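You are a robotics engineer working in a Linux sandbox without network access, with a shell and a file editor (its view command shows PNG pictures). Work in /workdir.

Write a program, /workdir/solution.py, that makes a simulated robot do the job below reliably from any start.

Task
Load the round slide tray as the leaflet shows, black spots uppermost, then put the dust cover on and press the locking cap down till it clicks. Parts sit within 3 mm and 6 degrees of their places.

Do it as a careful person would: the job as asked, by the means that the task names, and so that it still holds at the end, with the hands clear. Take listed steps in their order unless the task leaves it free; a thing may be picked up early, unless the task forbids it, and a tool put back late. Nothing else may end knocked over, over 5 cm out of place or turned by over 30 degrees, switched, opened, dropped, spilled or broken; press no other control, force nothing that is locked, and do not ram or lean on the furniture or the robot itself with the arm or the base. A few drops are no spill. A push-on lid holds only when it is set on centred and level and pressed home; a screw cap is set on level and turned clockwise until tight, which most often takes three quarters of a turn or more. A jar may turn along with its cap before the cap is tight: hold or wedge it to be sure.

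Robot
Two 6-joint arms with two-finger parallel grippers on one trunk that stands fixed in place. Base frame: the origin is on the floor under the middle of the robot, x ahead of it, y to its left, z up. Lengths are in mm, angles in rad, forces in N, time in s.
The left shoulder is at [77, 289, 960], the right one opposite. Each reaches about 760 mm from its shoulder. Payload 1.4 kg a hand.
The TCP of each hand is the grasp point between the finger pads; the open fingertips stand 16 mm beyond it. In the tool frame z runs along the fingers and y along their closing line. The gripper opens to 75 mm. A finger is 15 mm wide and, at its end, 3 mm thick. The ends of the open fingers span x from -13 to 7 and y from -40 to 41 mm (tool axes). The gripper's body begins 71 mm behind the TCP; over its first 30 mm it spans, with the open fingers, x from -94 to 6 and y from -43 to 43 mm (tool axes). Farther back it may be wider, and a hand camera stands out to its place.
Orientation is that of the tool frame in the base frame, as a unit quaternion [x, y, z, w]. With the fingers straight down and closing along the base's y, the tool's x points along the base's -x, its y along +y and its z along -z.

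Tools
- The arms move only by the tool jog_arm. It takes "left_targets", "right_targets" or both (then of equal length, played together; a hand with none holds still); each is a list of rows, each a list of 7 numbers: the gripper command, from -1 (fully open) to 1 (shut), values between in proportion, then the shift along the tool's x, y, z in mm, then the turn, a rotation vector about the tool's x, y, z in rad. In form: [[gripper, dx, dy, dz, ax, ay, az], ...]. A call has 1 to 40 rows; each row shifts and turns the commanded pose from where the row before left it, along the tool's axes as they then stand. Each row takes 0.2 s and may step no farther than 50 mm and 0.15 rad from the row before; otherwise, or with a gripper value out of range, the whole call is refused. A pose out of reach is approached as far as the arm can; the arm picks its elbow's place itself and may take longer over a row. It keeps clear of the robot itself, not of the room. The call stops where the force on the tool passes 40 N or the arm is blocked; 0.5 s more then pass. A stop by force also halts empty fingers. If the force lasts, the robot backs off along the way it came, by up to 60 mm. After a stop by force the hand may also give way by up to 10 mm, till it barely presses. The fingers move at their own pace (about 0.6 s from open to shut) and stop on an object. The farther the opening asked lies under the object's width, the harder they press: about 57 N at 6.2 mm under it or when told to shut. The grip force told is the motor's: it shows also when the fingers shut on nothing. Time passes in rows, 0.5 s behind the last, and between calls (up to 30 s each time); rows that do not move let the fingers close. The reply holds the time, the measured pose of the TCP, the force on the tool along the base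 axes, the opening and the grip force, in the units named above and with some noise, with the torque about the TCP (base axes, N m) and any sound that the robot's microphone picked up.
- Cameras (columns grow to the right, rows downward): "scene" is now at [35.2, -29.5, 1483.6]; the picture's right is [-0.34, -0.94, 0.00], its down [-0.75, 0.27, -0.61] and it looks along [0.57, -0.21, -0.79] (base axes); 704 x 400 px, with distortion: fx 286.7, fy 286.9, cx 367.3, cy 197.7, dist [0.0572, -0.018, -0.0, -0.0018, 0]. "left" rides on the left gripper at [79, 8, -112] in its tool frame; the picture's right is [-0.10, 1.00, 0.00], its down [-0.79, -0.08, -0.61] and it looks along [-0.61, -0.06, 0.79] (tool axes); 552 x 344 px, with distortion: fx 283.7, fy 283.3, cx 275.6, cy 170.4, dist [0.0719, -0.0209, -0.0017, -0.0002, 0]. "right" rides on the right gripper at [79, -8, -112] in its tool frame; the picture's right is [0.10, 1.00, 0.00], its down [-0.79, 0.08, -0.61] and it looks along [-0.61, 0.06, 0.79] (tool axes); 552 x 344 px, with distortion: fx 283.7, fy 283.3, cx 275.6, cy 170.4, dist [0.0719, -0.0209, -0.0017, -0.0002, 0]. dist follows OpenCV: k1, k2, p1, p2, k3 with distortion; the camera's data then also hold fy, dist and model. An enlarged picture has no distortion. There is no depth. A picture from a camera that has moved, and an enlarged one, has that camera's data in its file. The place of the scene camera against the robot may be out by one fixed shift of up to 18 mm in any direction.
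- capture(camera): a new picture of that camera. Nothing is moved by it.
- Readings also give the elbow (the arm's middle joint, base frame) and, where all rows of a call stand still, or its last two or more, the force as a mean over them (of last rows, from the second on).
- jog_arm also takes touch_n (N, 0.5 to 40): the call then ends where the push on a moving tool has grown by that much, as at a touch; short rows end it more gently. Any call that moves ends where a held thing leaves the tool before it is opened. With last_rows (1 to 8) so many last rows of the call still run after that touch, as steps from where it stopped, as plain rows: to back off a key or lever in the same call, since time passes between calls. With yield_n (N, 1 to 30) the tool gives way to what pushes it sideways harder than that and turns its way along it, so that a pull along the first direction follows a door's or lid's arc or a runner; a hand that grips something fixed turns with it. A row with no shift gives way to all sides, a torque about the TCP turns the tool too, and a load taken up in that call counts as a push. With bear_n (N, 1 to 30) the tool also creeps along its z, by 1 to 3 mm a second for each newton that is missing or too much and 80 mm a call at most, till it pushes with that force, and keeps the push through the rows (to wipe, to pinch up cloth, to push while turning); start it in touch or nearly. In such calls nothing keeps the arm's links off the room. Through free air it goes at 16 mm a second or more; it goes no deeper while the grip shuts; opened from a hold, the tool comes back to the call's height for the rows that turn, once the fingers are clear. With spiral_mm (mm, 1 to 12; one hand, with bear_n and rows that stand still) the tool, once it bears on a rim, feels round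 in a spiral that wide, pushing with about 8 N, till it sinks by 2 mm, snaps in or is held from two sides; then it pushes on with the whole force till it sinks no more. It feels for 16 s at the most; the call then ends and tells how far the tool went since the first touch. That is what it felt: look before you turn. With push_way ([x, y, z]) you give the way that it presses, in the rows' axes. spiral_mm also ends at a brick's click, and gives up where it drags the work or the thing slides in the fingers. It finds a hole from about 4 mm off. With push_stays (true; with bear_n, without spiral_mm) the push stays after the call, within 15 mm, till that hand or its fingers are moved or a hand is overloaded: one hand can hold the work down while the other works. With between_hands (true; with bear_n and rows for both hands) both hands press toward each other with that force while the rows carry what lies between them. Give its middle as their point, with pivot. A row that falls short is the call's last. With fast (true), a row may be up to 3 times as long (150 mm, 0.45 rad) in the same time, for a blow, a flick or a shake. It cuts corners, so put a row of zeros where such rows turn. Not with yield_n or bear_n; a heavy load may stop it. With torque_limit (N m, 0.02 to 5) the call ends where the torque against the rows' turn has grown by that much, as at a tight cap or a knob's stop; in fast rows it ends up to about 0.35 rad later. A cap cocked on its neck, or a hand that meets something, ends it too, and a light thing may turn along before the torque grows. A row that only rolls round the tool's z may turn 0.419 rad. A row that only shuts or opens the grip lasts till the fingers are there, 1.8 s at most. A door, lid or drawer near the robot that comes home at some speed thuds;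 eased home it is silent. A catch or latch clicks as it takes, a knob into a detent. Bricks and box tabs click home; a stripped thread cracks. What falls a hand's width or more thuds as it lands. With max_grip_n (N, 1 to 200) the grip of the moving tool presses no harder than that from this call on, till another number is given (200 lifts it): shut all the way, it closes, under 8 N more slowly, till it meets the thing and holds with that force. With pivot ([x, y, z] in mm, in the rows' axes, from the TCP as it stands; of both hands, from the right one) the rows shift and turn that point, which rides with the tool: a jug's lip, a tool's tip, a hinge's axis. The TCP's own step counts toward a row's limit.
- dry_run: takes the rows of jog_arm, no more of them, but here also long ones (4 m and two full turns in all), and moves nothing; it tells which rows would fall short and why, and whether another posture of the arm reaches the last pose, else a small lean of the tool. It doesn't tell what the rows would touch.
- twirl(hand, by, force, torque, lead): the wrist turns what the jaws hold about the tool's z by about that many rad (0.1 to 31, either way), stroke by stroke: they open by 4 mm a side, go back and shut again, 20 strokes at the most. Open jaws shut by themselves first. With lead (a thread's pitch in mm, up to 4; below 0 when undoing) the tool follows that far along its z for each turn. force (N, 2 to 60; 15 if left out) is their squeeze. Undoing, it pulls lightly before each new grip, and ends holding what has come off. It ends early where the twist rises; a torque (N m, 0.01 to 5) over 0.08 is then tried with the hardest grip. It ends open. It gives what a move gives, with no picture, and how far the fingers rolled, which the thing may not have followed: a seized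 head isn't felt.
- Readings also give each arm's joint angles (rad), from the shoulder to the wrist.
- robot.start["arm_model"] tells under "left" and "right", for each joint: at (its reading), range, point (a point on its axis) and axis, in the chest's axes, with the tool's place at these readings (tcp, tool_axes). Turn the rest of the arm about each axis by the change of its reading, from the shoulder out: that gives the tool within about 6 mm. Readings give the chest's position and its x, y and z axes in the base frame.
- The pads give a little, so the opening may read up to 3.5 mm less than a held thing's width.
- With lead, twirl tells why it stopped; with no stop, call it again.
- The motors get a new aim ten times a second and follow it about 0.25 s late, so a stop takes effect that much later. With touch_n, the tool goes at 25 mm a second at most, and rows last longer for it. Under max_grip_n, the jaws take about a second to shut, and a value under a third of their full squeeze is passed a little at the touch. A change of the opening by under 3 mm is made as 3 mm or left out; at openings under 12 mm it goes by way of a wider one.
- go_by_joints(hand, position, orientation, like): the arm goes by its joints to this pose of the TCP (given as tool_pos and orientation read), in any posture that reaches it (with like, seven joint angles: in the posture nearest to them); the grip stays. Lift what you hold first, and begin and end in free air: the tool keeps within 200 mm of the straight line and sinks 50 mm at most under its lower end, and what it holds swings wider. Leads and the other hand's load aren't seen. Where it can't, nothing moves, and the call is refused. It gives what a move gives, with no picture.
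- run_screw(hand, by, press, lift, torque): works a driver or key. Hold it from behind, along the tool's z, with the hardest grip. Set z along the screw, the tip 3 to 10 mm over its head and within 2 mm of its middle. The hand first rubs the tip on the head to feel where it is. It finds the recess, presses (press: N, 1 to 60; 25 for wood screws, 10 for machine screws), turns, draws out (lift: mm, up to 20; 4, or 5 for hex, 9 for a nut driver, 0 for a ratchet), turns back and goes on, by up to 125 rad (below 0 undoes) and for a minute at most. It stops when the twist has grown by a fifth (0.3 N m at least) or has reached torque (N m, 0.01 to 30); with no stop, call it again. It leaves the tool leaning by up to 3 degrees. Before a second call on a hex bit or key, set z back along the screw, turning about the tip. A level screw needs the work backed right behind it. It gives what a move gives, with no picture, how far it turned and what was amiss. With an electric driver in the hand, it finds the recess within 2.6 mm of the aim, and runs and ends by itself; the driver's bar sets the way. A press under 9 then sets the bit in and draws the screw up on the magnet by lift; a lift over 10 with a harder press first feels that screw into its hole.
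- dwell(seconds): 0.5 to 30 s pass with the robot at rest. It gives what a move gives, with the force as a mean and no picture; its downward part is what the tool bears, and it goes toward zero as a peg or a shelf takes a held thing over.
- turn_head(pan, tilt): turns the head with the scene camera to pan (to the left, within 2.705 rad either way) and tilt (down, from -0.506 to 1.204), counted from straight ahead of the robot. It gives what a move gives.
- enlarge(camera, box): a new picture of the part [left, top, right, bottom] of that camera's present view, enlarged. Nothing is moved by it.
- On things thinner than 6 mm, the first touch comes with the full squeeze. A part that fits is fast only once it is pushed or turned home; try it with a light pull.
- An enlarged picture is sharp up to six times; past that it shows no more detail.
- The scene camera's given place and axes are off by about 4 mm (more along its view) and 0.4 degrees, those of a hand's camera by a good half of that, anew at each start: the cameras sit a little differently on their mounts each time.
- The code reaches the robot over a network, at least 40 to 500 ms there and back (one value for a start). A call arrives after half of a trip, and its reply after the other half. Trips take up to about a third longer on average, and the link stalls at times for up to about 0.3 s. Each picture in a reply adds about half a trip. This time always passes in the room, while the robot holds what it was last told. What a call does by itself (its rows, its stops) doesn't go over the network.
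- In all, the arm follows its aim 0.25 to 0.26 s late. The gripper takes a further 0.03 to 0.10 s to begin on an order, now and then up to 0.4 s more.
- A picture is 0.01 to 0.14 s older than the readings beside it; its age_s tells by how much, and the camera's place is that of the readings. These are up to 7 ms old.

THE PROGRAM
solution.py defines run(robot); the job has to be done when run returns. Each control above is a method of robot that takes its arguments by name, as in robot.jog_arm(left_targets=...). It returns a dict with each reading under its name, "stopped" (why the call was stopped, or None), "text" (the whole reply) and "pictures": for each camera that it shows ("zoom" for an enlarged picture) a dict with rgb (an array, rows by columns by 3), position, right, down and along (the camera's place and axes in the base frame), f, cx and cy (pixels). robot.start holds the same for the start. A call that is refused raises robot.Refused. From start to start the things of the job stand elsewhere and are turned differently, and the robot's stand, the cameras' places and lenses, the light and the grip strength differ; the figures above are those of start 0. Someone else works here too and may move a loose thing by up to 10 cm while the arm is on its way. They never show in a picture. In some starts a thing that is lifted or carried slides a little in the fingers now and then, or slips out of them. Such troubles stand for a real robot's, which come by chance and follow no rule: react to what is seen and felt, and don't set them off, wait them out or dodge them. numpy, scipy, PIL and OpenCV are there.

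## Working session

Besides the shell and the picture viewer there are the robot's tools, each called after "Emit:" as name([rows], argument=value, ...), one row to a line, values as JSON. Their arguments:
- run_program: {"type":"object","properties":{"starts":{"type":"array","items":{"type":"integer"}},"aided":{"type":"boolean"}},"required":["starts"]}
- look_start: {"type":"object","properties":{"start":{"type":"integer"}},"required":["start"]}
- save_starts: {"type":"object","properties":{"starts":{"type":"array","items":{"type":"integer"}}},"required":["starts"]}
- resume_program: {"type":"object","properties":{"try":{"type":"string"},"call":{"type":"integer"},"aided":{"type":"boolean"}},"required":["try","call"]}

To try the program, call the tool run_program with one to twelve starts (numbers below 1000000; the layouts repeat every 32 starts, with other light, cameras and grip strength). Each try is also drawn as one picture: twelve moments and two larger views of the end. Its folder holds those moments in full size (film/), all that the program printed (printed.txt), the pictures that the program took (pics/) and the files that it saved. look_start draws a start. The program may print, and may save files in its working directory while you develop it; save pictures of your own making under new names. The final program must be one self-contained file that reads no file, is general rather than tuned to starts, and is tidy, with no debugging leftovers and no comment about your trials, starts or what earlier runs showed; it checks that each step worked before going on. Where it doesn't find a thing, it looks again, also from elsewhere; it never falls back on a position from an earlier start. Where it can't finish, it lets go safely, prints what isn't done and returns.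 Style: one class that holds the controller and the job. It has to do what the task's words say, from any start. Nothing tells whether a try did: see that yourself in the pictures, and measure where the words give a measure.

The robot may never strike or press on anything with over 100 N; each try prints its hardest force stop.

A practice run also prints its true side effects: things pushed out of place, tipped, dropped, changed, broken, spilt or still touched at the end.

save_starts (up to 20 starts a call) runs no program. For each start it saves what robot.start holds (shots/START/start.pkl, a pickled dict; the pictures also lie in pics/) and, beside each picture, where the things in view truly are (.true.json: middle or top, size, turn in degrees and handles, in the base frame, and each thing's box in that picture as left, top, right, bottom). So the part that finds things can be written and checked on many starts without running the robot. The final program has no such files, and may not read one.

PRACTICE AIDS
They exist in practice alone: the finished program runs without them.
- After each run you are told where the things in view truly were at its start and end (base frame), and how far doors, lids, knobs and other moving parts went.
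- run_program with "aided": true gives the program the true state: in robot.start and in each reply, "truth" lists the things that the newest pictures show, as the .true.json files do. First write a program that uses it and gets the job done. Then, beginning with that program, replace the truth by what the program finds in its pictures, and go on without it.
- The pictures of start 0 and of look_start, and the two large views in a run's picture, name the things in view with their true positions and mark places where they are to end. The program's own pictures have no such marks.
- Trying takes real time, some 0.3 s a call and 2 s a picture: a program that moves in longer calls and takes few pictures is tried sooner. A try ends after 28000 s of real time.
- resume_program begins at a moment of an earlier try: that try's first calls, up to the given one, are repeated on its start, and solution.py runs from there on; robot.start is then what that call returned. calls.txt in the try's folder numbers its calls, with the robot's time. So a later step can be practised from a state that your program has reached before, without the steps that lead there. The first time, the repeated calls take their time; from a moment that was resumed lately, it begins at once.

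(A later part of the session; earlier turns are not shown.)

```bash
cd /workdir/dev; head -300 p4_ctrl.py
```

```text
# ---------------------------------------------------------------- controller and job

HANDS = ("left", "right")
OTHER = {"left": "right", "right": "left"}
THINGS = ("tray", "rack", "cover", "cap") + ORDER

# What is estimated for an arm, with its scatter before the first look: the joints' offsets and
# gains, the foot's shift, the camera's shift and turn on its mount, and the tool's play, which
# changes as the arm moves. SAG is how far each joint gives per mm of lever beyond LEVER.
OFFSETS, GAINS, FOOT, MOUNT, PLAY = slice(0, 6), slice(6, 12), slice(12, 15), slice(15, 21), slice(21, 27)
ARM_DOUBT = np.array([0.015, 0.01, 0.01, 0.03, 0.035, 0.045] + [0.007] * 6 + [8, 5, 2]
                     + [1.7] * 3 + [0.003] * 3 + [0.9] * 3 + [0.003] * 3)
SAG, LEVER = np.array([0, 1.7e-5, 2.1e-5, 5e-5, 0, 0]), np.array([0, 400, 280, 120, 0, 0])
DOUBTS = {"left": ARM_DOUBT, "right": ARM_DOUBT, "scene": [10.0] * 3 + [0.006] * 3, "table": [2.0],
          **{thing: [0.0] * 6 for thing in THINGS}}

# How far a thing may shift and turn in its own frame, by what carries it.
ON_TABLE = np.array([25.0, 25.0, 0, 0, 0, 0.12])
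IN_SLOT = np.array([4.0, 0.7, 2.0, 0.03, 0.04, 0.015])
IN_PINCH = np.array([4.0, 0.15, 4.0, 0.006, 0.12, 0.006])
IN_GRIP = np.array([2.5, 2.5, 2.5, 0.04, 0.04, 0])
ON_PIN = np.array([2.0, 2.0, 8.0, 0.04, 0.04, 0])

# The least count and share of edge points that must agree for a thing to count as seen.
SEEN = {"tray": (40, 0.5), "rack": (30, 0.6), "cover": (25, 0.5), "cap": (14, 0.55), **dict.fromkeys(ORDER, (12, 0.5))}

# The height at which a hand crosses the table, and that of the leaflets that stand round the parts.
CROSSING, LEAFLET_TOP = TABLE + 160, TABLE + 285
COMPASS = radial(np.arange(24) * math.tau / 24)
# Where things are held: a slide in its own frame, the others by height over their foot.
SLIDE_HOLD, HOLDS = np.array([0, 0, 16.0]), {"cover": 28.5, "cap": 13.0, "tray": 75.0}
WIDTHS = {"cover": 2 * KNOB_R, "cap": 2 * CAP_R, "tray": 2 * PIN_R}
# Beyond this distance from an arm a thing is first drawn nearer, by the first of these grips that reaches it:
# tilt in degrees, height, how far short of its middle, least bend of the elbow.
FAR = 660.0
FLAT_GRIPS = {"cover": ((50, 29, 0, 0.7), (55, 29, 0, 0.6), (60, 31, 0, 0.5), (63, 33, 0, 0.45), (66, 36, 0, 0.36),
                        (66, 36, 5, 0.36), (66, 36, 10, 0.36), (66, 36, 15, 0.34)),
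              "cap": ((45, 13, 0, 0.6), (50, 13, 0, 0.5), (55, 15, 0, 0.45), (58, 18, 0, 0.4), (61, 22, 0, 0.34),
                      (61, 22, 4, 0.32)),
              "tray": ((50, 75, 0, 0.8), (60, 75, 0, 0.7), (70, 75, 0, 0.5), (75, 77, 0, 0.36))}
# The heights at which the cover and the cap end on the tray.
ON_TRAY = {"cover": 42.0, "cap": 76.0}


def name_of(thing):
    return thing + " slide" if thing in ORDER else thing


class SlideTrayJob:
    """Keeps an estimate of the arms and the parts, moves the arms by it, and does the job's steps."""

    def __init__(self, robot):
        self.robot, self.now = robot, robot.start
        self.arms = {hand: make_arm(robot.start, hand) for hand in HANDS}
        self.read, self.clicked, self.margin = {}, False, 16.0
        self.take(robot.start)
        self.aim = dict(self.read)
        self.lead = {hand: np.zeros(6) for hand in HANDS}
        self.jaws = {hand: robot.start[hand + "_width"] for hand in HANDS}
        self.lens = {hand: make_view(robot.start["pictures"][hand]) for hand in HANDS}
        self.mounts = {hand: inverse(self.read[hand]) @ self.lens[hand].pose for hand in HANDS}
        for hand in HANDS:
            self.lens[hand].camera = hand
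        ends = np.cumsum([len(doubt) for doubt in DOUBTS.values()])
        self.part = {name: np.arange(end - len(doubt), end) for (name, doubt), end in zip(DOUBTS.items(), ends)}
        self.forget()

    # ------------------------------------------------------------ the estimate

    def forget(self):
        self.doubt = np.diag(np.concatenate(list(DOUBTS.values())) ** 2)
        self.state = np.zeros(len(self.doubt))
        self.carrier, self.rest, self.freedom, self.origin = {}, {}, {}, {}
        self.racked, self.loaded, self.astray = dict.fromkeys(range(8), "any"), [], set()
        self.ground, self.home = np.abs(COMPASS) @ PLATE_HALF + 60, {}

    def take(self, reply):
        self.now = reply
        self.clicked |= any(sound in str(reply.get("heard")) for sound in ("snap", "click"))
        for hand in HANDS:
            rotation = Rotation.from_quat(reply[hand + "_orientation"]).as_matrix()
            self.read[hand] = frame(reply[hand + "_tool_pos"], rotation)

    def joints(self, hand):
        return np.array(self.now[hand + "_joint angles"])[JOINTS]

    def correction(self, hand, joints, state):
        """Takes a pose of the tool as it is read to where it truly is."""
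        arm, values = self.arms[hand], state[self.part[hand]]
        read, slope = forward(arm, joints)
        error = values[OFFSETS] + values[GAINS] * (joints - arm.at) - SAG * (slope[2] + LEVER)
        return frame(values[FOOT]) @ forward(arm, joints + error)[0] @ inverse(read)

    def place(self, thing, state=None):
        """The true pose of a hand, the table or a thing."""
        state = self.state if state is None else state
        values = state[self.part[thing]]
        if thing == "table":
            return frame(Z * (TABLE + values[0]))
        if thing in HANDS:
            return self.correction(thing, self.joints(thing), state) @ self.read[thing] @ nudge(values[PLAY])
        return self.place(self.carrier[thing], state) @ self.rest[thing] @ nudge(values)

    def spot(self, thing):
        return self.place(thing)[:3, 3]

    def held(self, hand):
        return next((thing for thing, carrier in self.carrier.items() if carrier == hand), None)

    def put(self, thing, carrier, pose, freedom, share=1.0, pivot=(0, 0, 0)):
        """Believe a thing to have this pose on a carrier, to within a share of its freedom about a pivot."""
        if carrier == "table" and thing not in ORDER:
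            pose = upright([*pose[:2, 3], self.spot("table")[2]], heading(pose[:3, 0]))
        lever = np.eye(6)
        lever[:3, 3:] = np.cross(pivot, np.eye(3)).T
        self.carrier[thing], self.rest[thing] = carrier, inverse(self.place(carrier)) @ pose
        self.freedom[thing] = lever @ np.diag(freedom ** 2) @ lever.T
        part = self.part[thing]
        self.state[part] = self.doubt[part, :] = self.doubt[:, part] = 0
        self.loosen(thing, share)

    def loosen(self, thing, share):
        """Allow that a thing has moved by this share of its freedom."""
        self.doubt[np.ix_(self.part[thing], self.part[thing])] += self.freedom[thing] * share ** 2

    def forget_play(self, hand, before):
        step = step_of(inverse(before) @ self.read[hand])
        kept = math.exp(-(np.linalg.norm(step[:3]) + 200 * np.linalg.norm(step[3:])) / 200)
        part = self.part[hand][PLAY]
        self.state[part] *= kept
        self.doubt[part, :] *= kept
        self.doubt[:, part] *= kept
        self.doubt[part, part] += (1 - kept ** 2) * ARM_DOUBT[PLAY] ** 2

    def eye(self, view, state):
        """The true pose of the camera that took the latest picture."""
        values = state[self.part[view.camera]]
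        if view.camera == "scene":
            return frame(values[:3]) @ view.read @ frame(rotation=turn(values[3:]))
        return self.place(view.camera, state) @ self.mounts[view.camera] @ nudge(values[MOUNT])

    def sight(self, view, thing, state):
        """A thing's pose in a camera's frame, and how that changes with the estimate."""
        chain = [thing]
        while chain[-1] in self.carrier:
            chain.append(self.carrier[chain[-1]])
        eye, pose = self.eye(view, state), self.place(thing, state)
        slope = np.zeros((6, len(state)))
        for name in {view.camera, *chain}:
            for i in self.part[name]:
                other = state + 1e-4 * (np.arange(len(state)) == i)
                moved_eye = self.eye(view, other) if name == view.camera else eye
                moved_pose = self.place(thing, other) if name in chain else pose
                slope[:, i] = step_of(inverse(pose) @ eye @ inverse(moved_eye) @ moved_pose) / 1e-4
        return inverse(eye) @ pose, slope

    def learn(self, view, thing, fit):
        """Work a fit into the estimate by an iterated Kalman step; a large surprise means the thing has moved."""
        measured = inverse(view.pose) @ fit.pose
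        noise = np.diag([0.8 if view.camera == "scene" else 0.25] * 3 + [0.002 if thing == "tray" else 0.006] * 3) ** 2
        state = self.state
        for _ in range(2):
            seen, slope = self.sight(view, thing, state)
            miss = step_of(inverse(seen) @ measured) + slope @ (state - self.state)
            for share in (0, 0.3, 1, 3) if state is self.state else (0,):
                self.loosen(thing, share)
                trust = np.linalg.solve(np.eye(6) + fit.firmness @ (slope @ self.doubt @ slope.T + noise), fit.firmness)
                self.trace("surprise", share, miss @ trust @ miss)
                if miss @ trust @ miss < 20:
                    break
            gain = self.doubt @ slope.T @ trust
            state = self.state + gain @ miss
        self.state = state
        self.doubt = self.doubt - gain @ slope @ self.doubt
        self.doubt = (self.doubt + self.doubt.T) / 2
        view.pose = self.eye(view, state)

    def trace(self, *args):
        pass

    # ------------------------------------------------------------ looking

    def picture(self, camera, box=None):
        if box is None:
            view = make_view(self.robot.capture(camera=camera)["pictures"][camera])
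        else:
            view = make_view(self.robot.enlarge(camera=camera, box=box)["pictures"]["zoom"])
        view.camera, view.read = camera, view.pose
        if camera in HANDS:
            self.read[camera] = view.read @ inverse(self.mounts[camera])
        view.pose = self.eye(view, self.state)
        self.mask(view)
        return view

    def close_up(self, view, points, margin):
        """A new picture of the part of an earlier view that holds these points, no finer than the models."""
        if view.camera in HANDS:
            view.pose = self.eye(view, self.state)
        size, pixels = np.array(view.clear.shape[::-1]), project(view, points)
        scale = view.f[0] / np.linalg.norm(points.mean(0) - view.pose[:3, 3])
        share = max(((np.ptp(pixels, axis=0) + 2 * margin * scale) / size).max(), 0.4 * scale, 1 / 6)
        if share > 0.75:
            return self.picture(view.camera)
        corner = np.clip((pixels.min(0) + pixels.max(0) - share * size) / 2, 0, size * (1 - share))
        return self.picture(view.camera, np.r_[corner, corner + share * size].astype(int).tolist())

    def mask(self, view, sought=None):
        """Mark what the robot's plate, the hands and their loads hide in a picture."""
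        view.clear[:] = 1
        for y in np.arange(-10, 10) / 10:
            piece = PLATE + PLATE_HALF * [(x, y + dy, z) for x in (0, 1) for dy in (0, 0.1) for z in (-1, 1)]
            if apply(inverse(view.pose), piece)[:, 2].min() > 5:
                blank(view, piece, 3)
        for hand in HANDS:
            load, tool = self.held(hand), self.place(hand)
            pieces = [apply(tool, piece) for piece in hand_pieces(max(self.now[hand + "_width"], 3.0))]
            if load and load == sought and hand == view.camera and load != "cover":
                pieces = []
            if load not in (None, sought, "cover"):
                pieces.append(apply(self.place(load), corners(load)))
            for piece in pieces:
                if apply(inverse(view.pose), piece)[:, 2].min() > 5:
                    blank(view, piece, 5 if hand == view.camera else 3)

    def outline(self, view, thing):
        """A thing's edge model, less what other things hide."""
        if thing not in ORDER:
            return {"tray": lambda eye: tray_edges(eye, self.loaded), "rack": lambda eye: rack_edges(eye, self.racked),
                    "cover": cover_edges, "cap": cap_edges}[thing]
        back = inverse(self.place(thing))
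        others = [back @ self.place(colour) for colour in ORDER if colour != thing]
        to_tray, to_rack = (inverse(back @ self.place(name)) for name in ("tray", "rack"))
        to_tool = inverse(back @ self.place(view.camera)) if self.carrier[thing] == view.camera else None

        def model(eye):
            edges = slide_edges(eye, thing)
            points = edges[:, :3]
            hidden = (np.abs(apply(to_rack, points)) < [RACK_HALF + 2, 145, RACK_TOP + 2]).all(1)
            for radius, top in ((TRAY_R, RIM_TOP + 1), (HUB_R + 1, HUB_TOP + 1), (PIN_R + 1, PIN_TOP + 1)):
                hidden |= behind_post(apply(to_tray, points), apply(to_tray, eye), radius, top)
            for other in others:
                hidden |= behind_slide(points, eye, other, 1.0)
            if to_tool is not None:
                hidden |= (apply(to_tool, points) @ [0.85, 0, 0.53]) < 15
            return edges[~hidden]
        return model

    def measure(self, view, thing):
        """Fit a thing to a picture near where it is believed to be.

        Gives True if it is seen there, False if it isn't, and None if too little of it could be in sight.
        """
        self.mask(view, thing)
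        model, (seen, slope) = self.outline(view, thing), self.sight(view, thing, self.state)
        if in_sight(view, apply(self.place(thing), model(inverse(seen)[:3, 3])[:, :3])).sum() < 1.4 * SEEN[thing][0]:
            self.trace("out of sight", thing)
            return None
        spread = slope @ self.doubt @ slope.T + self.freedom[thing] / 2 + np.diag([0.6] * 3 + [0.004] * 3) ** 2
        fit = match(view, self.place(thing), model, spread)
        self.trace("fit", view, thing, fit, model)
        if fit.agree < SEEN[thing][0] or fit.share < SEEN[thing][1]:
            return False
        if thing == "tray" and self.carrier.get("cover", "table") == "table":
            steps = tray_steps(view, fit.pose, self.loaded)
            if steps:
                self.trace("steps", steps)
                fit = match(view, fit.pose @ upright(0 * Z, steps * PITCH), model, spread)
                self.put(thing, "table", fit.pose, ON_TABLE)
                if fit.share < SEEN[thing][1]:
                    return False
        self.learn(view, thing, fit)
        self.astray.discard(thing)
        return True

    def look(self, hand, *things):
        """Measure these things in one picture of a hand's camera; gives the first that is missing, if any."""
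        points = np.vstack([apply(self.place(thing), corners(thing)) for thing in things])
        view = self.close_up(self.lens[hand], points, 25)
        return next((thing for thing in things if self.measure(view, thing) is False), None)

    def check(self, hand, *things):
        """Look at these things, and break off the step if one that isn't in a hand has gone."""
        missing = self.look(hand, *things)
        if missing and self.carrier[missing] not in HANDS:
            self.astray.add(missing)
            raise InterruptedError(f"the {name_of(missing)} is not where it was")

    def seek(self, thing, view, centre, half):
        """Look for a thing in its place on another; else search a square of the table and check close-ups.

        Gives the thing's place by that camera's own data, or None.
        """
        base = self.carrier.get(thing, "table")
        if base != "table":
            close = self.close_up(view, apply(self.place(base), corners(base)), 40)
            if self.measure(close, base) and self.measure(close, thing):
                return self.spot(thing)
        covered = thing == "tray" and self.carrier.get("cover") == "tray"
```

```bash
cd /workdir/dev; tail -n +301 p4_ctrl.py
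```

```text
        parts, yaws = pattern("covered tray" if covered else thing, self.racked)
        if thing == "tray" and thing in self.carrier:
            yaws = [heading(self.place(thing)[:3, 0])]
        taken = [self.spot(name) for name in ("tray", "cover") if self.carrier.get(name) == "table" and name != thing]
        for guess in search(view, parts, yaws, centre, half, 5):
            if any(np.linalg.norm((guess[:3, 3] - spot)[:2]) < TRAY_R for spot in taken):
                continue
            close = self.close_up(view, apply(guess, corners(thing)), 70)
            for pose in search(close, parts, yaws, guess[:3, 3], 50, 3, 2.0):
                for yaw in (0, 10, -10) if thing == "tray" else (0,):
                    saved = copy.deepcopy((self.state, self.doubt, self.rest, self.carrier, self.freedom, self.astray))
                    self.put(thing, "table", pose @ upright(0 * Z, yaw * DEG), ON_TABLE, 0.3)
                    if self.measure(close, thing) and (thing != "rack" or self.sort_rack(close)):
                        self.note_ground(thing)
                        return apply(close.read @ inverse(close.pose), self.spot(thing))
                    self.state, self.doubt, self.rest, self.carrier, self.freedom, self.astray = saved
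                    close.pose = self.eye(close, self.state)
        return None

    def note_ground(self, thing):
        """Note where a thing was found; the table round it and from there to the robot counts as free."""
        pose = self.place(thing)
        front = math.copysign(150, inverse(pose)[0, 3]) * X
        points = [berth(i)[:3, 3] + shift for i in (0, 7) for shift in (0, front)] if thing == "rack" else [0 * Z]
        self.ground = np.maximum(self.ground, (apply(pose, points) @ COMPASS.T).max(0) + 100)
        self.home[thing] = pose[:3, 3]

    def sort_rack(self, view):
        """Tell the slides in the rack apart, or check those that are known."""
        rack = self.place("rack")
        if "any" not in self.racked.values():
            return all(slide_shows(view, rack @ berth(i), colour) > 0.3 for i, colour in self.racked.items())
        table = np.array([[slide_shows(view, rack @ berth(i), colour) for colour in ORDER] for i in range(8)])
        slots, colours = linear_sum_assignment(-table)
        if table[slots, colours].min() < 0.3:
            return False
        self.racked = {int(i): ORDER[k] for i, k in zip(slots, colours)}
        for i, colour in self.racked.items():
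            self.put(colour, "rack", rack @ berth(i), IN_SLOT, 0.4)
        return True

    def find(self, thing):
        """Find a thing on the table with the scene camera, or failing that with the hands' cameras."""
        self.trace("find", thing)
        centre, half = (self.spot(thing), 200) if thing in self.carrier else (np.array([450, 0, TABLE]), 640)
        centre = np.r_[centre[:2], TABLE]
        self.park()
        for pan, tilt in ((0.0, 1.0), (-0.5, 1.1), (0.5, 1.1)):
            self.take(self.robot.turn_head(pan=pan, tilt=tilt))
            spot = self.seek(thing, self.picture("scene"), centre, half)
            if spot is not None:
                return spot
        for hand in HANDS:
            foot = self.arms[hand].points[0]
            for point in (centre, np.r_[foot[:2] + [380, 0], TABLE], np.r_[foot[:2] * [1, 1.4] + [160, 0], TABLE]):
                pose = self.viewpoint(hand, point, 400)
                if pose is not None:
                    self.reach(hand, pose)
                    spot = self.seek(thing, self.picture(hand), centre, half)
                    if spot is not None:
                        return spot
            self.park(hand)
        raise RuntimeError(f"the {name_of(thing)} was not found")

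    def inspect(self, hand, thing, swing=0.0, tilt=20 * DEG, distance=260):
        """Take a hand's camera to a thing on the table, if it can get a view of it, and check it."""
        for more in (0, 70, 140):
            pose = self.viewpoint(hand, self.spot(thing) + Z * 20, distance + more, swing, tilt)
            if pose is not None:
                self.reach(hand, pose)
                return self.check(hand, thing)

    # ------------------------------------------------------------ choosing poses

    def command(self, hand, pose, guess=None):
        """The pose to read and the joint angles at which the tool truly has this pose; no angles if out of reach."""
        joints = solve_joints(self.arms[hand], pose, guess)
        if joints is None:
            return inverse(self.correction(hand, self.joints(hand), self.state)) @ pose, None
        read = inverse(self.correction(hand, joints, self.state)) @ pose
        return read, solve_joints(self.arms[hand], read, joints)

    def room(self, points, but=None):
        """How far each of these points is from the things on the table."""
        things = [thing for thing, carrier in self.carrier.items() if carrier == "table" and thing != but]
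        return np.min([distance_to(thing, apply(inverse(self.place(thing)), points)) for thing in things]
                      + [np.full(len(points), np.inf)], axis=0)

    def reachable(self, hand, *poses, slack=0.1, bend=0.55, low=False):
        """Whether the arm has these poses clear of everything, with this slack in its joints and bend in its elbow.

        A low pose may have the hand's camera just over the table. Under the height of the leaflets,
        which lean away from the parts, the hand has to stay over the free ground.
        """
        arm = self.arms[hand]
        for pose in poses:
            balls, radii = apply(pose, HAND_BALLS[:, :3]), HAND_BALLS[:, 3]
            heights = balls[:, 2] - TABLE
            to_foot = np.linalg.norm((balls - arm.points[0])[:, :2], axis=1) - 55
            to_leaflets = np.maximum((self.ground - balls @ COMPASS.T).min(1) + 0.25 * heights, balls[:, 2] - LEAFLET_TOP)
            to_rest = np.min([heights + 15 * low, self.room(balls), np.linalg.norm(from_plate(balls), axis=1)], axis=0)
            to_robot = min((to_foot - radii).min(), np.linalg.norm(from_plate(apply(pose, HAND_SKIN)), axis=1).min())
            if to_robot < self.margin or (to_leaflets < radii).any() or (to_rest - radii)[2:].min() < 6:
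                return False
        return all(self.in_range(hand, pose, slack, bend) for pose in poses)

    def in_range(self, hand, pose, slack, bend):
        joints, (low, high) = self.command(hand, pose)[1], self.arms[hand].limits.T
        return joints is not None and joints[2] >= bend and np.r_[joints - low, high - joints].min() >= slack

    def bearing(self, hand, point):
        return heading(point - self.arms[hand].points[0])

    def distance(self, hand, thing):
        return np.linalg.norm((self.spot(thing) - self.arms[hand].points[0])[:2])

    def nearest(self, thing):
        return sorted(HANDS, key=lambda hand: self.distance(hand, thing))

    def viewpoint(self, hand, point, distance, swing=0.0, tilt=20 * DEG, apart_from=None):
        """A pose within reach whose camera has this point in the clear part of its picture, or None."""
        mount = self.mounts[hand]
        target = apply(mount, unit(np.array([0, -0.3, 1])) * distance)
        ways = [(a, b) for a in np.arange(-90, 91, 15) * DEG for b in np.arange(-30, 51, 10) * DEG]
        for other_swing, other_tilt in sorted(ways, key=lambda way: abs(way[0] - swing) + 1.2 * abs(way[1] - tilt)):
            rotation = pointing(self.bearing(hand, point) + other_swing, other_tilt)
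            pose = frame(point - rotation @ target, rotation)
            if pose[2, 3] > TABLE + 95 and (apart_from is None or hand_gap(pose, apart_from) > 110):
                if self.reachable(hand, pose):
                    return pose
        return None

    # ------------------------------------------------------------ moving

    def jog(self, hand, poses, rest=2, **options):
        """Play commanded poses as rows; breaks off the step if the arm stops or falls short, or a load is lost."""
        rows, before, short = [], self.read[hand], 0.0
        for pose in list(poses) + [None] * rest:
            start = self.aim[hand]
            pose = start if pose is None else pose
            step = step_of(inverse(start) @ pose)
            count = int(max(np.linalg.norm(step[:3]) / 48, np.linalg.norm(step[3:]) / 0.145)) + 1
            for share in np.arange(1, count + 1) / count:
                stop = between(start, pose, share)
                rows.append([np.clip(1 - self.jaws[hand] / 37.5, -1, 1), *step_of(inverse(self.aim[hand]) @ stop)])
                self.aim[hand] = stop
        for first in range(0, len(rows), 40):
            self.take(self.robot.jog_arm(**{hand + "_targets": np.round(rows[first:first + 40], 6).tolist()}, **options))
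            if self.now["stopped"] or "out of reach" in self.now["text"]:
                self.trace("stopped", self.now["stopped"])
                short = apart(self.aim[hand], self.read[hand])
                self.aim[hand], self.lead[hand] = self.read[hand], np.zeros(6)
                break
        self.forget_play(hand, before)
        for side in HANDS:
            load = self.held(side)
            if load and self.now[side + "_width"] < (0.8 if load in ORDER else 10):
                self.put(load, "table", self.place(load), ON_TABLE)
                self.astray.add(load)
                raise InterruptedError(f"the {name_of(load)} slipped out of the {side} hand")
        if self.now["stopped"]:
            raise InterruptedError(f"the {hand} arm was stopped: {self.now['stopped']}")
        if short > 20:
            self.margin += 4
            raise InterruptedError(f"the {hand} arm fell short")

    def move(self, hand, *poses, pace=12.0, **options):
        """Take the tool in straight lines through these true poses."""
        way, last, lead = [], self.aim[hand], self.lead[hand]
        for pose in poses:
            goal = frame(lead[:3]) @ self.command(hand, pose, self.joints(hand))[0] @ frame(rotation=turn(lead[3:]))
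            way += [between(last, goal, share) for share in eased(int(apart(last, goal) / pace) + 1)]
            last = goal
        self.jog(hand, way, **options)

    def reach(self, hand, pose, pace=32.0):
        """Cross the table to a true pose: up, over by the joints' way, and down."""
        arm, here = self.arms[hand], self.place(hand)
        stops = [pose]
        if np.linalg.norm((pose - here)[:2, 3]) > 40:
            first, last = (raised(end, max(0, CROSSING - end[2, 3])) for end in (here, pose))
            middle = between(first, last, 0.5)
            stops = [stop for stop in (first, middle, last) if self.reachable(hand, stop, slack=0.03, bend=0.4)] + stops
        joints = [solve_joints(arm, self.aim[hand], self.joints(hand))] + [self.command(hand, stop)[1] for stop in stops]
        if joints[-1] is None:
            raise InterruptedError(f"a pose is out of the {hand} arm's reach")
        joints = np.array([self.joints(hand) if angles is None else angles for angles in joints])
        lengths = [apart(forward(arm, a)[0], forward(arm, b)[0], 330) + 0.01 for a, b in zip(joints, joints[1:])]
        marks = np.r_[0, np.cumsum(np.maximum(lengths, 250 * np.abs(np.diff(joints, axis=0)).max(1)))]
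        way = [forward(arm, [np.interp(share * marks[-1], marks, column) for column in joints.T])[0]
               for share in eased(int(marks[-1] / pace) + 1)]
        self.lead[hand] = np.zeros(6)
        self.jog(hand, way, rest=3)
        self.trace("lag", apart(self.aim[hand], self.read[hand]))
        if apart(self.aim[hand], self.read[hand]) > 35:
            self.aim[hand] = self.read[hand]
            raise InterruptedError(f"the {hand} arm did not arrive")

    def settle(self, hand, pose, within, gaps=(14, 6), point=PINCH, back=Z, twist=0.022):
        """Bring a point of the tool to where the pose has it, within (across, closing line, height).

        The tool trails its command by the joints' friction, which stays alike while they keep their
        direction; so it halts at these gaps before the pose to learn how far the command must lead.
        """
        across = unit(np.cross(pose[:3, 1], Z))
        axes = np.array([across, np.cross(Z, across), Z])
        for gap in (*gaps, 0, 0, 0, 0):
            goal = frame(back * gap) @ pose
            self.move(hand, goal, rest=1)
            tool = self.place(hand)
            miss = axes @ (apply(goal, point) - apply(tool, point))
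            lean = turn_of(tool[:3, :3].T @ goal[:3, :3])
            self.trace("settle", gap, miss, lean)
            if not gap and np.all(np.abs(miss) <= within) and np.linalg.norm(lean) < twist:
                return True
            miss = np.clip(miss, -8, 8) * (1 if gap else np.abs(miss) > np.array(within) * 0.6)
            self.lead[hand] = self.lead[hand] + 0.75 * np.r_[miss @ axes - tool[:3, :3] @ np.cross(lean, point), lean]
        return False

    def grip(self, hand, width, force=200):
        self.jaws[hand] = width
        self.jog(hand, [], rest=1, max_grip_n=force)
        return self.now[hand + "_width"]

    def park(self, *hands):
        """Take hands (by default both) up and aside, out of the scene camera's way."""
        for hand in hands or HANDS:
            azimuth = (50 if hand == "left" else -50) * DEG
            foot = self.arms[hand].points[0] * [1, 1, 0]
            pose = frame(foot + 230 * radial(np.array(azimuth)) + Z * (TABLE + 330), pointing(azimuth, 30 * DEG))
            if np.linalg.norm(self.spot(hand) - pose[:3, 3]) > 25:
                self.reach(hand, pose)
```

```bash
cd /workdir/dev; head -230 p5_job.py
```

```text
    def withdraw(self):
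        """Get clear after a mishap: a hand without a load opens, and a low hand rises."""
        for hand in HANDS:
            if self.spot(hand)[2] < TABLE + 135:
                if not self.held(hand):
                    self.grip(hand, min(self.now[hand + "_width"] + 10, 75))
                self.move(hand, raised(self.place(hand), 65))

    # ------------------------------------------------------------ holding things

    def close_on(self, hand, thing, grasp, width, within):
        """Go along the fingers to a grasp and shut them; breaks off unless they meet about this width."""
        self.settle(hand, grasp, within, (22, 8), back=-grasp[:3, 2])
        read = self.grip(hand, 0)
        self.trace("gripped", thing, read)
        if not max(width - 5, 0.8) < read < 1.1 * width + 2.5:
            self.astray.add(thing if self.carrier[thing] == "table" else self.carrier[thing])
            raise InterruptedError(f"the {hand} hand missed the {name_of(thing)}")

    def carrying(self, thing, pose):
        """The pose of the tool that brings a held thing to this pose."""
        return pose @ inverse(self.place(thing)) @ self.place(self.carrier[thing])

    def bring(self, thing, pose, within, gaps, point):
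        """Lower a held thing till this point of it is within tolerances of where the pose has it."""
        goal = self.carrying(thing, pose)
        return self.settle(self.carrier[thing], goal, within, gaps, apply(inverse(goal) @ pose, point))

    def watch(self, hand, *things):
        """Measure things with the free hand's camera, as nearly along the working hand's closing line as it can."""
        other, point = OTHER[hand], self.spot(things[-1])
        swing = np.clip(wrap(2 * (heading(self.place(hand)[:3, 1]) - self.bearing(other, point))) / 2, -0.6, 0.6)
        for distance in (400, 470, 540):
            pose = self.viewpoint(other, point, distance, swing, 25 * DEG, self.place(hand))
            if pose is not None:
                if np.linalg.norm(self.spot(other) - pose[:3, 3]) > 45 or hand_gap(self.place(other), self.place(hand)) < 85:
                    self.reach(other, pose)
                self.look(other, *things)
                return
        self.trace("no watcher")

    def lead_in(self, thing, base, target, mouth, point, within):
        """Carry a held thing over its target pose on a base, and lower it there.

        At the height mouth over the target, this point of the thing is about to enter its slot or
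        meet the pin. If the thing is held up there, it is lifted and aimed again.
        """
        hand, shift = self.carrier[thing], np.zeros(2)

        def over(height, shift=(0, 0)):
            return self.place(base) @ target @ frame([*shift, height])

        def miss(height):
            return apply(inverse(over(height)) @ self.place(thing), point) - point

        self.reach(hand, self.carrying(thing, over(mouth + 60)))
        self.check(hand, base, thing)
        for attempt in range(8):
            if attempt % 2 == 0:
                self.bring(thing, over(mouth + 16), (9, 9, 9), (12,), point)
                self.watch(hand, base, thing)
                self.check(hand, base, thing)
            self.bring(thing, over(mouth + 5, shift), (*within, 4.0), (5,), point)
            self.move(hand, self.carrying(thing, over(mouth - 13, shift)), pace=5)
            self.trace("entered", miss(mouth - 13))
            if miss(mouth - 13)[2] < 7:
                self.bring(thing, over(-0.5), (3, 3, 1.5 if thing in ORDER else 4), (), point)
                self.check(hand, base)
                self.trace("down", miss(0))
                if np.all(np.abs(miss(0)) < (4.5, 4, 9)):
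                    return
                raise InterruptedError(f"the {name_of(thing)} did not go into its place")
            shift = np.clip(shift / 2 - 0.4 * miss(mouth - 13)[:2], -1.5, 1.5)
            self.move(hand, self.carrying(thing, over(mouth + 25)))
        raise InterruptedError(f"the {name_of(thing)} is held up over its place")

    def release(self, thing, base, target, width, freedom):
        """Let go of a thing and back off; breaks off the step unless a camera then sees it there."""
        hand = self.carrier[thing]
        self.put(thing, base, self.place(base) @ target, freedom, 0.5)
        self.astray.add(thing)
        self.grip(hand, width)
        self.move(hand, backed(self.place(hand), 55))
        self.look(hand, base, thing)
        self.watch(hand, base, thing)
        self.trace("released", thing, step_of(inverse(self.place(base) @ target) @ self.place(thing)) * [1, 1, 1, 57, 57, 57])
        if thing in self.astray:
            self.astray.add(base)
            raise InterruptedError(f"the {name_of(thing)} is not seen in its place")

    def put_back(self, hand):
        """Return what a hand holds to where it was taken from."""
        thing = self.held(hand)
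        base, target = self.origin[thing]
        if thing in ORDER:
            self.lead_in(thing, base, target, (RIM_TOP if base == "tray" else RACK_TOP) - SLOT_FLOOR, -Z * SLIDE / 2, (1.0, 0.7))
        else:
            self.reach(hand, self.carrying(thing, raised(self.place(base) @ target, 65)))
            self.bring(thing, self.place(base) @ target, (4, 4, 2), (20,), 0 * Z)
        self.put(thing, base, self.place(base) @ target, IN_SLOT if thing in ORDER else ON_TABLE, 0.5)
        self.grip(hand, WIDTHS.get(thing, -13) + 26)
        self.move(hand, backed(self.place(hand), 55))

    def plan_draw(self, hand, thing):
        """A flat grasp on a far thing, its width there, and a free way toward the arm; None if there is none."""
        spot, bearing = self.spot(thing), self.bearing(hand, self.spot(thing))
        ways = [-length * radial(np.array(bearing + swing * DEG))
                for length in (110, 80, 50) for swing in (0, 15, -15, 30, -30, 45, -45)]
        gap = corners(thing)[-1, 0] + (30 if thing == "cap" else 12)
        ways = [way for way in ways if self.room(spot + np.outer([0.6, 1], way), thing).min() > gap]
        for (tilt, hold, short, bend), swing in itertools.product(FLAT_GRIPS[thing], (0, 15, -15, 30, -30)):
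            azimuth = bearing + swing * DEG
            grasp = taking(spot - short * radial(np.array(azimuth)) + Z * hold, azimuth, tilt * DEG)
            if self.reachable(hand, grasp, backed(grasp, 70), bend=bend, low=True):
                for way in ways:
                    if self.reachable(hand, frame(way + 4 * Z) @ grasp, low=True):
                        return grasp, WIDTHS[thing] - short / 2, way
        return None

    def draw_near(self, thing):
        """If a thing on the table lies at the end of the reach, slide it nearer with the hand almost level."""
        for _ in range(3):
            hand = self.nearest(thing)[0]
            if self.carrier[thing] != "table" or self.distance(hand, thing) < FAR:
                return
            self.park(OTHER[hand])
            self.grip(hand, WIDTHS[thing] + 26)
            self.inspect(hand, thing, 0, 40 * DEG)
            plan = self.plan_draw(hand, thing)
            if plan is None:
                return
            grasp, width, way = plan
            self.trace("drag", hand, thing, math.acos(-grasp[2, 2]) / DEG, width, way)
            self.reach(hand, backed(grasp, 70))
            self.close_on(hand, thing, grasp, width, (6 if thing == "cover" else 2.5, 2, 2))
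            self.astray.add(thing)
            self.move(hand, frame(way + 4 * Z) @ grasp, pace=6)
            self.move(hand, frame(way) @ grasp)
            self.grip(hand, WIDTHS[thing] + 26)
            self.move(hand, frame(way + 60 * Z) @ grasp)
            self.find(thing)

    # ------------------------------------------------------------ the tray

    def survey(self):
        """Learn the arms' errors from views of the tray, which must stay put meanwhile, and find all parts."""
        self.forget()
        before = self.find("tray")
        for hand in HANDS:
            for swing, tilt in ((0, 15), (40, 20), (-40, 30)):
                self.inspect(hand, "tray", swing * DEG, tilt * DEG)
            self.park(hand)
        if np.linalg.norm(self.find("tray") - before) > 8:
            raise InterruptedError("the tray was moved")
        for thing in ("rack", "cover", "cap"):
            self.find(thing)

    def pin_arc(self, hand, stroke, tilt):
        """The poses of a tool that turns the tray by its pin."""
        point = self.spot("tray") + Z * HOLDS["tray"]
        return [taking(point, self.bearing(hand, point) + swing, tilt) for swing in np.linspace(-stroke / 2, stroke / 2, 9)]

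    def plan_turn(self, angle):
        """The hand, stroke and tilt for as much of this turn as an arm can make with a well bent elbow."""
        for most, bend in ((1.7, 1.0), (1.1, 1.0), (0.6, 1.0), (0.6, 0.7)):
            for tilt in np.arange(15, 66, 10) * DEG:
                for hand in self.nearest("tray"):
                    poses = self.pin_arc(hand, np.clip(angle, -most, most), tilt)
                    if self.reachable(hand, *poses[::2], backed(poses[0], 80), backed(poses[-1], 60), bend=bend):
                        return hand, np.clip(angle, -most, most), tilt
        raise RuntimeError("no arm can turn the tray")

    def turn_tray(self, angle):
        """Lift the tray a little by its pin and turn it on its place, by as much of this angle as one stroke allows."""
        hand, stroke, tilt = self.plan_turn(angle)
        self.trace("turn", hand, stroke / DEG, tilt / DEG)
        self.park(OTHER[hand])
        self.grip(hand, 40)
        self.reach(hand, backed(self.pin_arc(hand, stroke, tilt)[0], 80))
        self.check(hand, "tray")
        poses = self.pin_arc(hand, stroke, tilt)
        self.close_on(hand, "tray", poses[0], WIDTHS["tray"], (2, 2, 2.5))
        before, lead = self.place(hand), self.lead[hand]
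        last = frame(np.clip(self.home["tray"] - self.spot("tray"), -15, 15)) @ poses[-1]
        self.astray.add("tray")
        self.lead[hand] = lead + np.r_[7 * radial(np.array(self.bearing(hand, before[:3, 3]))) + 15 * Z, 0, 0, 0]
        self.settle(hand, raised(poses[0], 5), (4, 4, 2.5), (), twist=0.1)
        heave = self.lead[hand] - lead
        self.move(hand, *(raised(pose, 5) for pose in poses[1:]), pace=30)
        self.settle(hand, raised(last, 5), (3, 3, 4), (), twist=0.1)
        self.trace("rise", apply(self.place(hand), PINCH) - apply(before, PINCH))
        self.move(hand, raised(last, -4), pace=6)
        self.lead[hand] = self.lead[hand] - heave
        self.move(hand, last)
        self.trace("rise", apply(self.place(hand), PINCH) - apply(before, PINCH))
        self.put("tray", "table", self.place(hand) @ inverse(before) @ self.place("tray"), ON_TABLE, 0.4)
        self.astray.discard("tray")
        self.grip(hand, 40)
        self.move(hand, backed(self.place(hand), 60))
        self.inspect(hand, "tray", stroke / 2)

    # ------------------------------------------------------------ the slides

    def facings(self, hand, tilt, bend):
        """The swings, from the line of the arm, at which it can set a slide into the tray."""
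        tray, swings = self.spot("tray"), []
        for swing in np.arange(-40, 41, 10) * DEG:
            azimuth = self.bearing(hand, tray) + swing
            pose = taking(apply(upright(tray, azimuth + math.pi) @ seat(0), SLIDE_HOLD), azimuth, tilt)
            if self.reachable(hand, pose, raised(pose, 90), bend=bend):
                swings.append(swing)
        return swings

    def slide_grasp(self, hand, colour, tilt):
        """The tool's pose at a standing slide, pointing along it and away from the arm."""
        pose, bearing = self.place(colour), self.bearing(hand, self.spot(colour))
        return taking(apply(pose, SLIDE_HOLD), bearing + wrap(2 * (heading(pose[:3, 0]) - bearing)) / 2, tilt)

    def turn_for(self, hand, slot, swings):
        """By how much the tray must be turned for this slot to face the hand at one of these swings."""
        swing = wrap(heading((self.place("tray") @ seat(slot))[:3, 0]) - self.bearing(hand, self.spot("tray")))
        return 0.0 if np.abs(np.array(swings) - swing).min() < 0.09 else wrap(swings[-1 - (len(swings) > 2)] - swing)

    def plan_slide(self, slot):
        """The hand and tilt that best suit a slot's slide, and by how much the tray must first be turned."""
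        colour, ways = ORDER[slot], []
        for bend, least, steepest in ((0.8, 4, 55), (0.55, 3, 60), (0.45, 1, 65)):
            for hand in HANDS:
                for tilt in np.arange(10, steepest + 1, 5) * DEG:
                    grasp = self.slide_grasp(hand, colour, tilt)
```

```bash
cd /workdir/dev; tail -n +231 p5_job.py; cat wrap.py final.py full.py build.sh
```

```text
                    if self.reachable(hand, grasp, backed(grasp, 55), raised(grasp, 70), bend=bend):
                        swings = self.facings(hand, tilt, bend)
                        if len(swings) >= least:
                            angle = self.turn_for(hand, slot, swings)
                            askew = abs(wrap(heading(grasp[:3, 2]) - self.bearing(hand, grasp[:3, 3])))
                            cost = abs(tilt - 25 * DEG) + 0.3 * askew - 0.04 * len(swings) + 0.15 * bool(angle)
                            ways.append((cost, hand, tilt, angle))
            if ways:
                return min(ways)[1:]
        raise RuntimeError(f"no arm can take the {colour} slide to the tray")

    def pick_slide(self, hand, colour, tilt):
        """Pinch a standing slide near its top and lift it out."""
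        base = self.carrier[colour]
        self.park(OTHER[hand])
        self.grip(hand, 24 if base == "rack" else 14)
        self.reach(hand, backed(self.slide_grasp(hand, colour, tilt), 55))
        self.check(hand, base, colour)
        grasp = self.slide_grasp(hand, colour, tilt)
        self.close_on(hand, colour, grasp, SLIDE_THICK, (2.0, 1.0, 2.0))
        self.check(hand, base)
        tool = self.place(hand)
        local = inverse(tool) @ self.place(colour)
        if np.linalg.norm(apply(local, SLIDE_HOLD) - PINCH) > 9:
            raise InterruptedError(f"the {hand} hand is not where the {colour} slide is")
        up = unit(local[:3, 2] * [1, 0, 1])
        self.origin[colour] = base, inverse(self.place(base)) @ self.place(colour)
        self.put(colour, hand, tool @ frame(local[:3, 3] * [1, 0, 1], np.c_[np.cross(Y, up), Y, up]), IN_PINCH, 0.3, SLIDE_HOLD)
        self.racked = {index: other for index, other in self.racked.items() if other != colour}
        self.loaded = [slot for slot in self.loaded if ORDER[slot] != colour]
        self.move(hand, raised(grasp, 25), raised(grasp, 70))

    def insert_slide(self, slot):
        """Lower the held slide into its slot, a little toward the outer wall; put it back if the slot faces away."""
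        colour = ORDER[slot]
        hand, goal = self.carrier[colour], self.carrying(colour, self.place("tray") @ seat(slot))
        swing = wrap(heading(goal[:3, 1]) - math.pi / 2 - self.bearing(hand, self.spot("tray")))
        if abs(swing) > 55 * DEG or not all(self.in_range(hand, raised(goal, rise), 0.03, 0.35) for rise in (0, 90)):
            return self.put_back(hand)
        self.lead_in(colour, "tray", seat(slot) @ frame(-0.4 * X), RIM_TOP - SLOT_FLOOR, -Z * SLIDE / 2, (1.0, 0.7))
        self.loaded.append(slot)
        self.release(colour, "tray", seat(slot), 13, IN_SLOT)

    def seated(self, slot):
        if slot not in self.loaded:
            return False
        miss = inverse(self.place("tray") @ seat(slot)) @ self.place(ORDER[slot])
        return np.linalg.norm(miss[:3, 3]) < 2.5 and miss[2, 2] > math.cos(5 * DEG)

    def load(self, slot):
        """Do what this slot's slide needs next, until it is seen to sit in it."""
        colour = ORDER[slot]
        for _ in range(12):
            if self.seated(slot):
                return
            if self.carrier[colour] in HANDS:
                self.insert_slide(slot)
                continue
            self.draw_near("tray")
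            hand, tilt, angle = self.plan_slide(slot)
            self.trace("plan", colour, hand, tilt / DEG, angle / DEG)
            if angle:
                self.turn_tray(angle)
            else:
                self.pick_slide(hand, colour, tilt)
        raise RuntimeError(f"the {colour} slide could not be seated")

    # ------------------------------------------------------------ the cover and the cap

    def round_grasp(self, hand, thing, spot, tilt, bend, opening=0.0):
        """The least swung pose at which the tool can hold a round thing that stands at this spot, or None."""
        point = spot + Z * HOLDS[thing]
        for swing in sorted(np.arange(-90, 91, 15) * DEG, key=abs):
            pose = taking(point, self.bearing(hand, point) + swing, tilt)
            fingers = apply(pose, [(x, side * (opening / 2 + 6), 8) for x in (0, -20) for side in (1, -1)])
            if (not opening or self.room(fingers, thing).min() > 10) and self.reachable(
                    hand, pose, backed(pose, 50), raised(pose, 70), bend=bend):
                return pose
        return None

    def plan_round(self, thing):
        """The hand and tilt that best suit taking a round thing to the pin, or None."""
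        for bend in (0.8, 0.55):
            for tilt in sorted(np.arange(-45, 56, 5) * DEG, key=lambda tilt: abs(tilt - 16 * DEG)):
                for hand in self.nearest(thing):
                    if max(self.distance(hand, thing), self.distance(hand, "tray")) < 760 and all(
                            self.round_grasp(hand, thing, spot, tilt, bend, opening) is not None for spot, opening in
                            ((self.spot(thing), WIDTHS[thing] + 20), (self.spot("tray") + Z * ON_TRAY[thing], 0))):
                        return hand, tilt
        return None

    def way_out(self, spot, radius):
        """The shortest level way that takes a round thing from under the robot's plate, if possible past the others."""
        ways = np.vstack([length * COMPASS for length in range(0, 180, 10)])
        ways = ways[np.linalg.norm(from_plate(spot + ways)[:, :2], axis=1) > radius + 15]
        crowding = np.maximum(radius + 5 - self.room(spot + ways), 0) * ways.any(1)
        return ways[np.argmin(np.linalg.norm(ways, axis=1) + 3 * crowding)]

    def pick_round(self, hand, thing, tilt):
        """Grip the cover by its knob or the cap by its sides, and lift it clear of the robot."""
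        hold, width = HOLDS[thing], WIDTHS[thing]
        self.park(OTHER[hand])
        self.grip(hand, width + 20)
        azimuth = heading(self.round_grasp(hand, thing, self.spot(thing), tilt, 0.55, width + 20)[:3, 1]) - math.pi / 2
        self.inspect(hand, thing, wrap(azimuth - self.bearing(hand, self.spot(thing))), tilt, 230)
        grasp = taking(self.spot(thing) + Z * hold, azimuth, tilt)
        if not self.reachable(hand, grasp, slack=0.05, bend=0.45):
            raise InterruptedError(f"the {thing} must be taken in another way")
        self.reach(hand, backed(grasp, 50))
        self.check(hand, thing)
        grasp = taking(self.spot(thing) + Z * hold, azimuth, tilt)
        self.close_on(hand, thing, grasp, width, (1.5, 1.5, 1.5))
        pose = self.place(thing)
        self.origin[thing] = self.carrier[thing], inverse(self.place(self.carrier[thing])) @ pose
        aside = apply(inverse(self.place(hand)), apply(pose, Z * hold))[1]
        self.put(thing, hand, frame(-aside * self.place(hand)[:3, 1]) @ pose, IN_GRIP, 0.4, Z * hold)
        way = self.way_out(pose[:3, 3], corners(thing)[-1, 0])
        if way.any():
            self.move(hand, raised(grasp, 14), frame(way) @ raised(grasp, 14), pace=8)
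        self.move(hand, frame(way) @ raised(grasp, 65))

    def set_on_pin(self, thing, mouth):
        """Take the cover or the cap, unless it is in a hand already, and lower it over the pin; gives its target."""
        if self.carrier[thing] not in HANDS:
            self.draw_near("tray")
            self.draw_near(thing)
            plan = self.plan_round(thing)
            if not plan:
                raise RuntimeError(f"no arm can take the {thing} to the tray")
            self.trace("plan", thing, plan[0], plan[1] / DEG)
            self.pick_round(plan[0], thing, plan[1])
        hand, spot = self.carrier[thing], self.spot("tray") + Z * ON_TRAY[thing]
        tool = self.place(hand)
        tilt = math.atan2(-tool[2, 0], -tool[2, 2])
        goal = self.round_grasp(hand, thing, spot, tilt, 0.4)
        if goal is None:
            self.put_back(hand)
            raise InterruptedError(f"the {hand} arm can't take the {thing} to the tray")
        yaw = heading(self.place(thing)[:3, 0]) + heading(goal[:3, 1]) - heading(tool[:3, 1])
        target = inverse(self.place("tray")) @ upright(spot, yaw)
        self.lead_in(thing, "tray", target, mouth - ON_TRAY[thing], Z * 10, (1.0, 1.0))
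        return target

    def on_tray(self, thing):
        """Whether the cover or the cap is seen to sit level, centred and right down on the tray."""
        if self.carrier.get(thing) != "tray":
            return False
        pose = inverse(self.place("tray")) @ self.place(thing)
        return np.linalg.norm(pose[:3, 3] - Z * ON_TRAY[thing]) < 4.5 and pose[2, 2] > math.cos(4 * DEG)

    def fit_cover(self):
        if not self.on_tray("cover"):
            self.release("cover", "tray", self.set_on_pin("cover", PIN_TOP - 16), 66, ON_PIN)
        if not self.on_tray("cover"):
            raise InterruptedError("the cover does not sit right")

    def lock_cap(self):
        """Set the cap on the pin and press it ever harder, until it clicks."""
        if self.clicked and self.carrier["cap"] == "tray":
            return
        self.clicked = False
        target = self.set_on_pin("cap", PIN_TOP)
        hand = self.carrier["cap"]
        for depth in range(12, 100, 12):
            if self.clicked or self.now[hand + "_wrist_force"][2] > 30:
                break
            self.move(hand, self.carrying("cap", raised(self.place("tray") @ target, -depth)))
            self.trace("press", depth, self.now[hand + "_wrist_force"], self.spot("cap") - apply(self.place("tray"), target[:3, 3]))
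        self.move(hand, self.carrying("cap", raised(self.place("tray") @ target, 1)))
        if not self.clicked:
            raise InterruptedError("the cap did not click")
        self.release("cap", "tray", target, 52, ON_PIN)

    # ------------------------------------------------------------ the job

    def persist(self, step, *details):
        """Do a step; after a mishap get clear, find what has gone astray and go on from there."""
        for attempt in range(8):
            try:
                if attempt:
                    self.withdraw()
                for thing in [thing for thing in THINGS if thing in self.astray and step != self.survey]:
                    self.find(thing)
                return step(*details)
            except InterruptedError as mishap:
                self.trace("MISHAP", mishap)
                print(f"Mishap: {mishap}.")
        raise RuntimeError("too many mishaps")

    def let_go(self):
        """Leave off safely: put back what is held, as far as that works, and take the hands away."""
        for hand in HANDS:
            try:
                if self.held(hand):
                    self.persist(self.put_back, hand)
                self.withdraw()
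                self.park(hand)
            except (RuntimeError, InterruptedError, self.robot.Refused) as trouble:
                print(f"The {hand} hand could not get clear: {trouble}.")

    def undone(self):
        steps = [f"loading the {colour} slide" for slot, colour in enumerate(ORDER) if not self.seated(slot)]
        steps += [] if self.on_tray("cover") else ["putting the cover on"]
        return steps + ([] if self.clicked and self.on_tray("cap") else ["locking the cap"])

    def work(self):
        try:
            self.persist(self.survey)
            for slot in range(len(ORDER)):
                self.persist(self.load, slot)
            self.persist(self.fit_cover)
            self.persist(self.lock_cap)
        except (RuntimeError, self.robot.Refused) as trouble:
            self.trace("MISHAP", "GAVE UP", trouble)
            print(f"Gave up: {trouble}.")
        self.let_go()
        undone = self.undone()
        print("Not done: " + ", ".join(undone) + "." if undone else "The tray is loaded, covered and locked.")


def run(robot):
    SlideTrayJob(robot).work()
import sys,pickle,time,copy,traceback; sys.path.insert(0,'/workdir/dev')
from sol import *
np.set_printoptions(precision=1,suppress=True,linewidth=190)
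NAMES={'tray':'round slide tray','cover':'dust cover','cap':'locking cap','rack':'slide sorter',**{c:c+' slide' for c in ORDER}}
class Spy:
    def __init__(s,robot): s.r=robot; s.start=robot.start; s.Refused=robot.Refused; s.n=0; s.truth={}
    def __getattr__(s,name):
        f=getattr(s.r,name)
        def g(**k):
            out=f(**k); s.n+=1
            for t in out.get('truth') or []: s.truth[t['name']]=t
            for line in out['text'].split('\n'):
                if not line.startswith(('clock','left_','right_','chest','head pan','left joints','right joints')) and name not in('capture','enlarge') and line.strip(): print('   TEXT',s.n,line[:400])
            return out
        return g
class Dev(SlideTrayJob):
    verbose=True
    def __init__(s,robot,snap=None):
        s.log=[]
        if snap: s.robot=Spy(robot); s.now=robot.start; s.restore(snap)
        else: super().__init__(Spy(robot))
    def picture(s,camera,box=None):
        v=super().picture(camera,box); v.n=len(s.log); w=copy.copy(v); w.smooth=None; w.layers={}; s.log.append(dict(view=w,tag=' '+camera[0],now={k:x for k,x in s.now.items() if k not in('text','pictures')},marks=[],
            places={t:s.place(t) for t in HANDS+tuple(s.carrier)},pose0=v.pose.copy(),loaded=list(s.loaded),racked=dict(s.racked),truth=copy.deepcopy(s.robot.truth),snap=s.snap())); return v
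    def snap(s): return copy.deepcopy({k:v for k,v in s.__dict__.items() if k not in('log','robot','now','lens','jog')})
    def tag(s,t,**k): s.log[-1]['tag']+=t; s.log[-1].update(k)
    def trace(s,kind,*a):
        if kind=='fit':
            view,thing,fit,model=a; i=view.n; e=s.log[i]; e['view'].pose=view.pose
            e['tag']+=' '+thing; e['marks'].append(project(view,apply(fit.pose,model(apply(inverse(fit.pose),view.pose[:3,3]))[:,:3])))
            d=step_of(inverse(s.place(thing))@fit.pose)
            print(f"#{i} {view.camera} {thing} n={fit.agree} share={fit.share:.2f}",d[:3],d[3:]/DEG)
        elif kind=='settle':
            if s.verbose: print('    settle',a[0],a[1],a[2]/DEG)
        elif kind=='lag':
            if a[0]>18: print('    LAG',round(a[0]))
        elif kind=='surprise':
            if a[1]>20: print('    surprise',a[0],round(a[1]))
        elif kind=='MISHAP':
            print(f"[{s.robot.n}] t={s.now['clock']} MISHAP",*a); s.mark('mishap')
            for c in ('left','right','scene'): s.picture(c)
        elif kind=='stopped':
            print(f'[{s.robot.n}] STOPPED',s.now['stopped'])
        else: print(f"[{s.robot.n}] t={s.now['clock']}",kind,*[np.round(x,2) if isinstance(x,(float,np.ndarray)) else x for x in a])
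    def save(s):
        pickle.dump(s.log,open('log.pkl','wb'))
    def mark(s,name):
        pickle.dump(s.snap()|dict(lens=s.lens),open(f'snap_{s.robot.n}_{name}.pkl','wb')); s.trace('MARK',name)
    def restore(s,path):
        now=s.now; s.__dict__.update(pickle.load(open(path,'rb'))); s.take(now); s.robot.n=int(path.split('snap_')[1].split('_')[0])
    def load(s,slot):
        s.mark(f'slot{slot}'); return super().load(slot)
    def fit_cover(s):
        s.mark('cover'); return super().fit_cover()
    def lock_cap(s):
        s.mark('cap'); return super().lock_cap()
    def cal(s):
        for h in HANDS:
            x=s.state[s.part[h]]; print(h,'off',x[OFFSETS]/DEG,'gain%',x[GAINS]*100,'foot',x[FOOT],'mount',x[MOUNT][:3],x[MOUNT][3:]/DEG)
        print('scene',s.state[s.part['scene']][:3],'table',s.state[s.part['table']])
def dev(robot,go,snap=None):
    out=sys.stdout; sys.stdout=open('trace.txt','w',buffering=1); j=Dev(robot,snap); t0=time.process_time()
    try:
        go(j)
    except Exception: traceback.print_exc(file=sys.stdout); print(traceback.format_exc()[-300:],file=out)
    finally:
        if j.now['clock']<1e9 and 'released cap' not in open('trace.txt').read():
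            for c in ('left','right','scene'): j.picture(c)
        j.cal(); print('cpu',time.process_time()-t0,'clock',j.now['clock'],'calls',j.robot.n,'pics',len(j.log)); j.save(); sys.stdout=out
# builds the self-contained program
import re,sys
s=open('/workdir/dev/sol.py').read()
s=s.replace('''    def trace(self, *args):
        pass

''','')
out=[l for l in s.split('\n') if 'self.trace(' not in l]
s='\n'.join(out)
compile(s,'x','exec')
open(sys.argv[1] if len(sys.argv)>1 else '/workdir/solution.py','w').write(s)
import sys; sys.path.insert(0,'/workdir/dev')
from wrap import *
def run(robot): dev(robot,lambda j: j.work())
cd /workdir/dev; cat p[0-9]_*.py > sol.py
```

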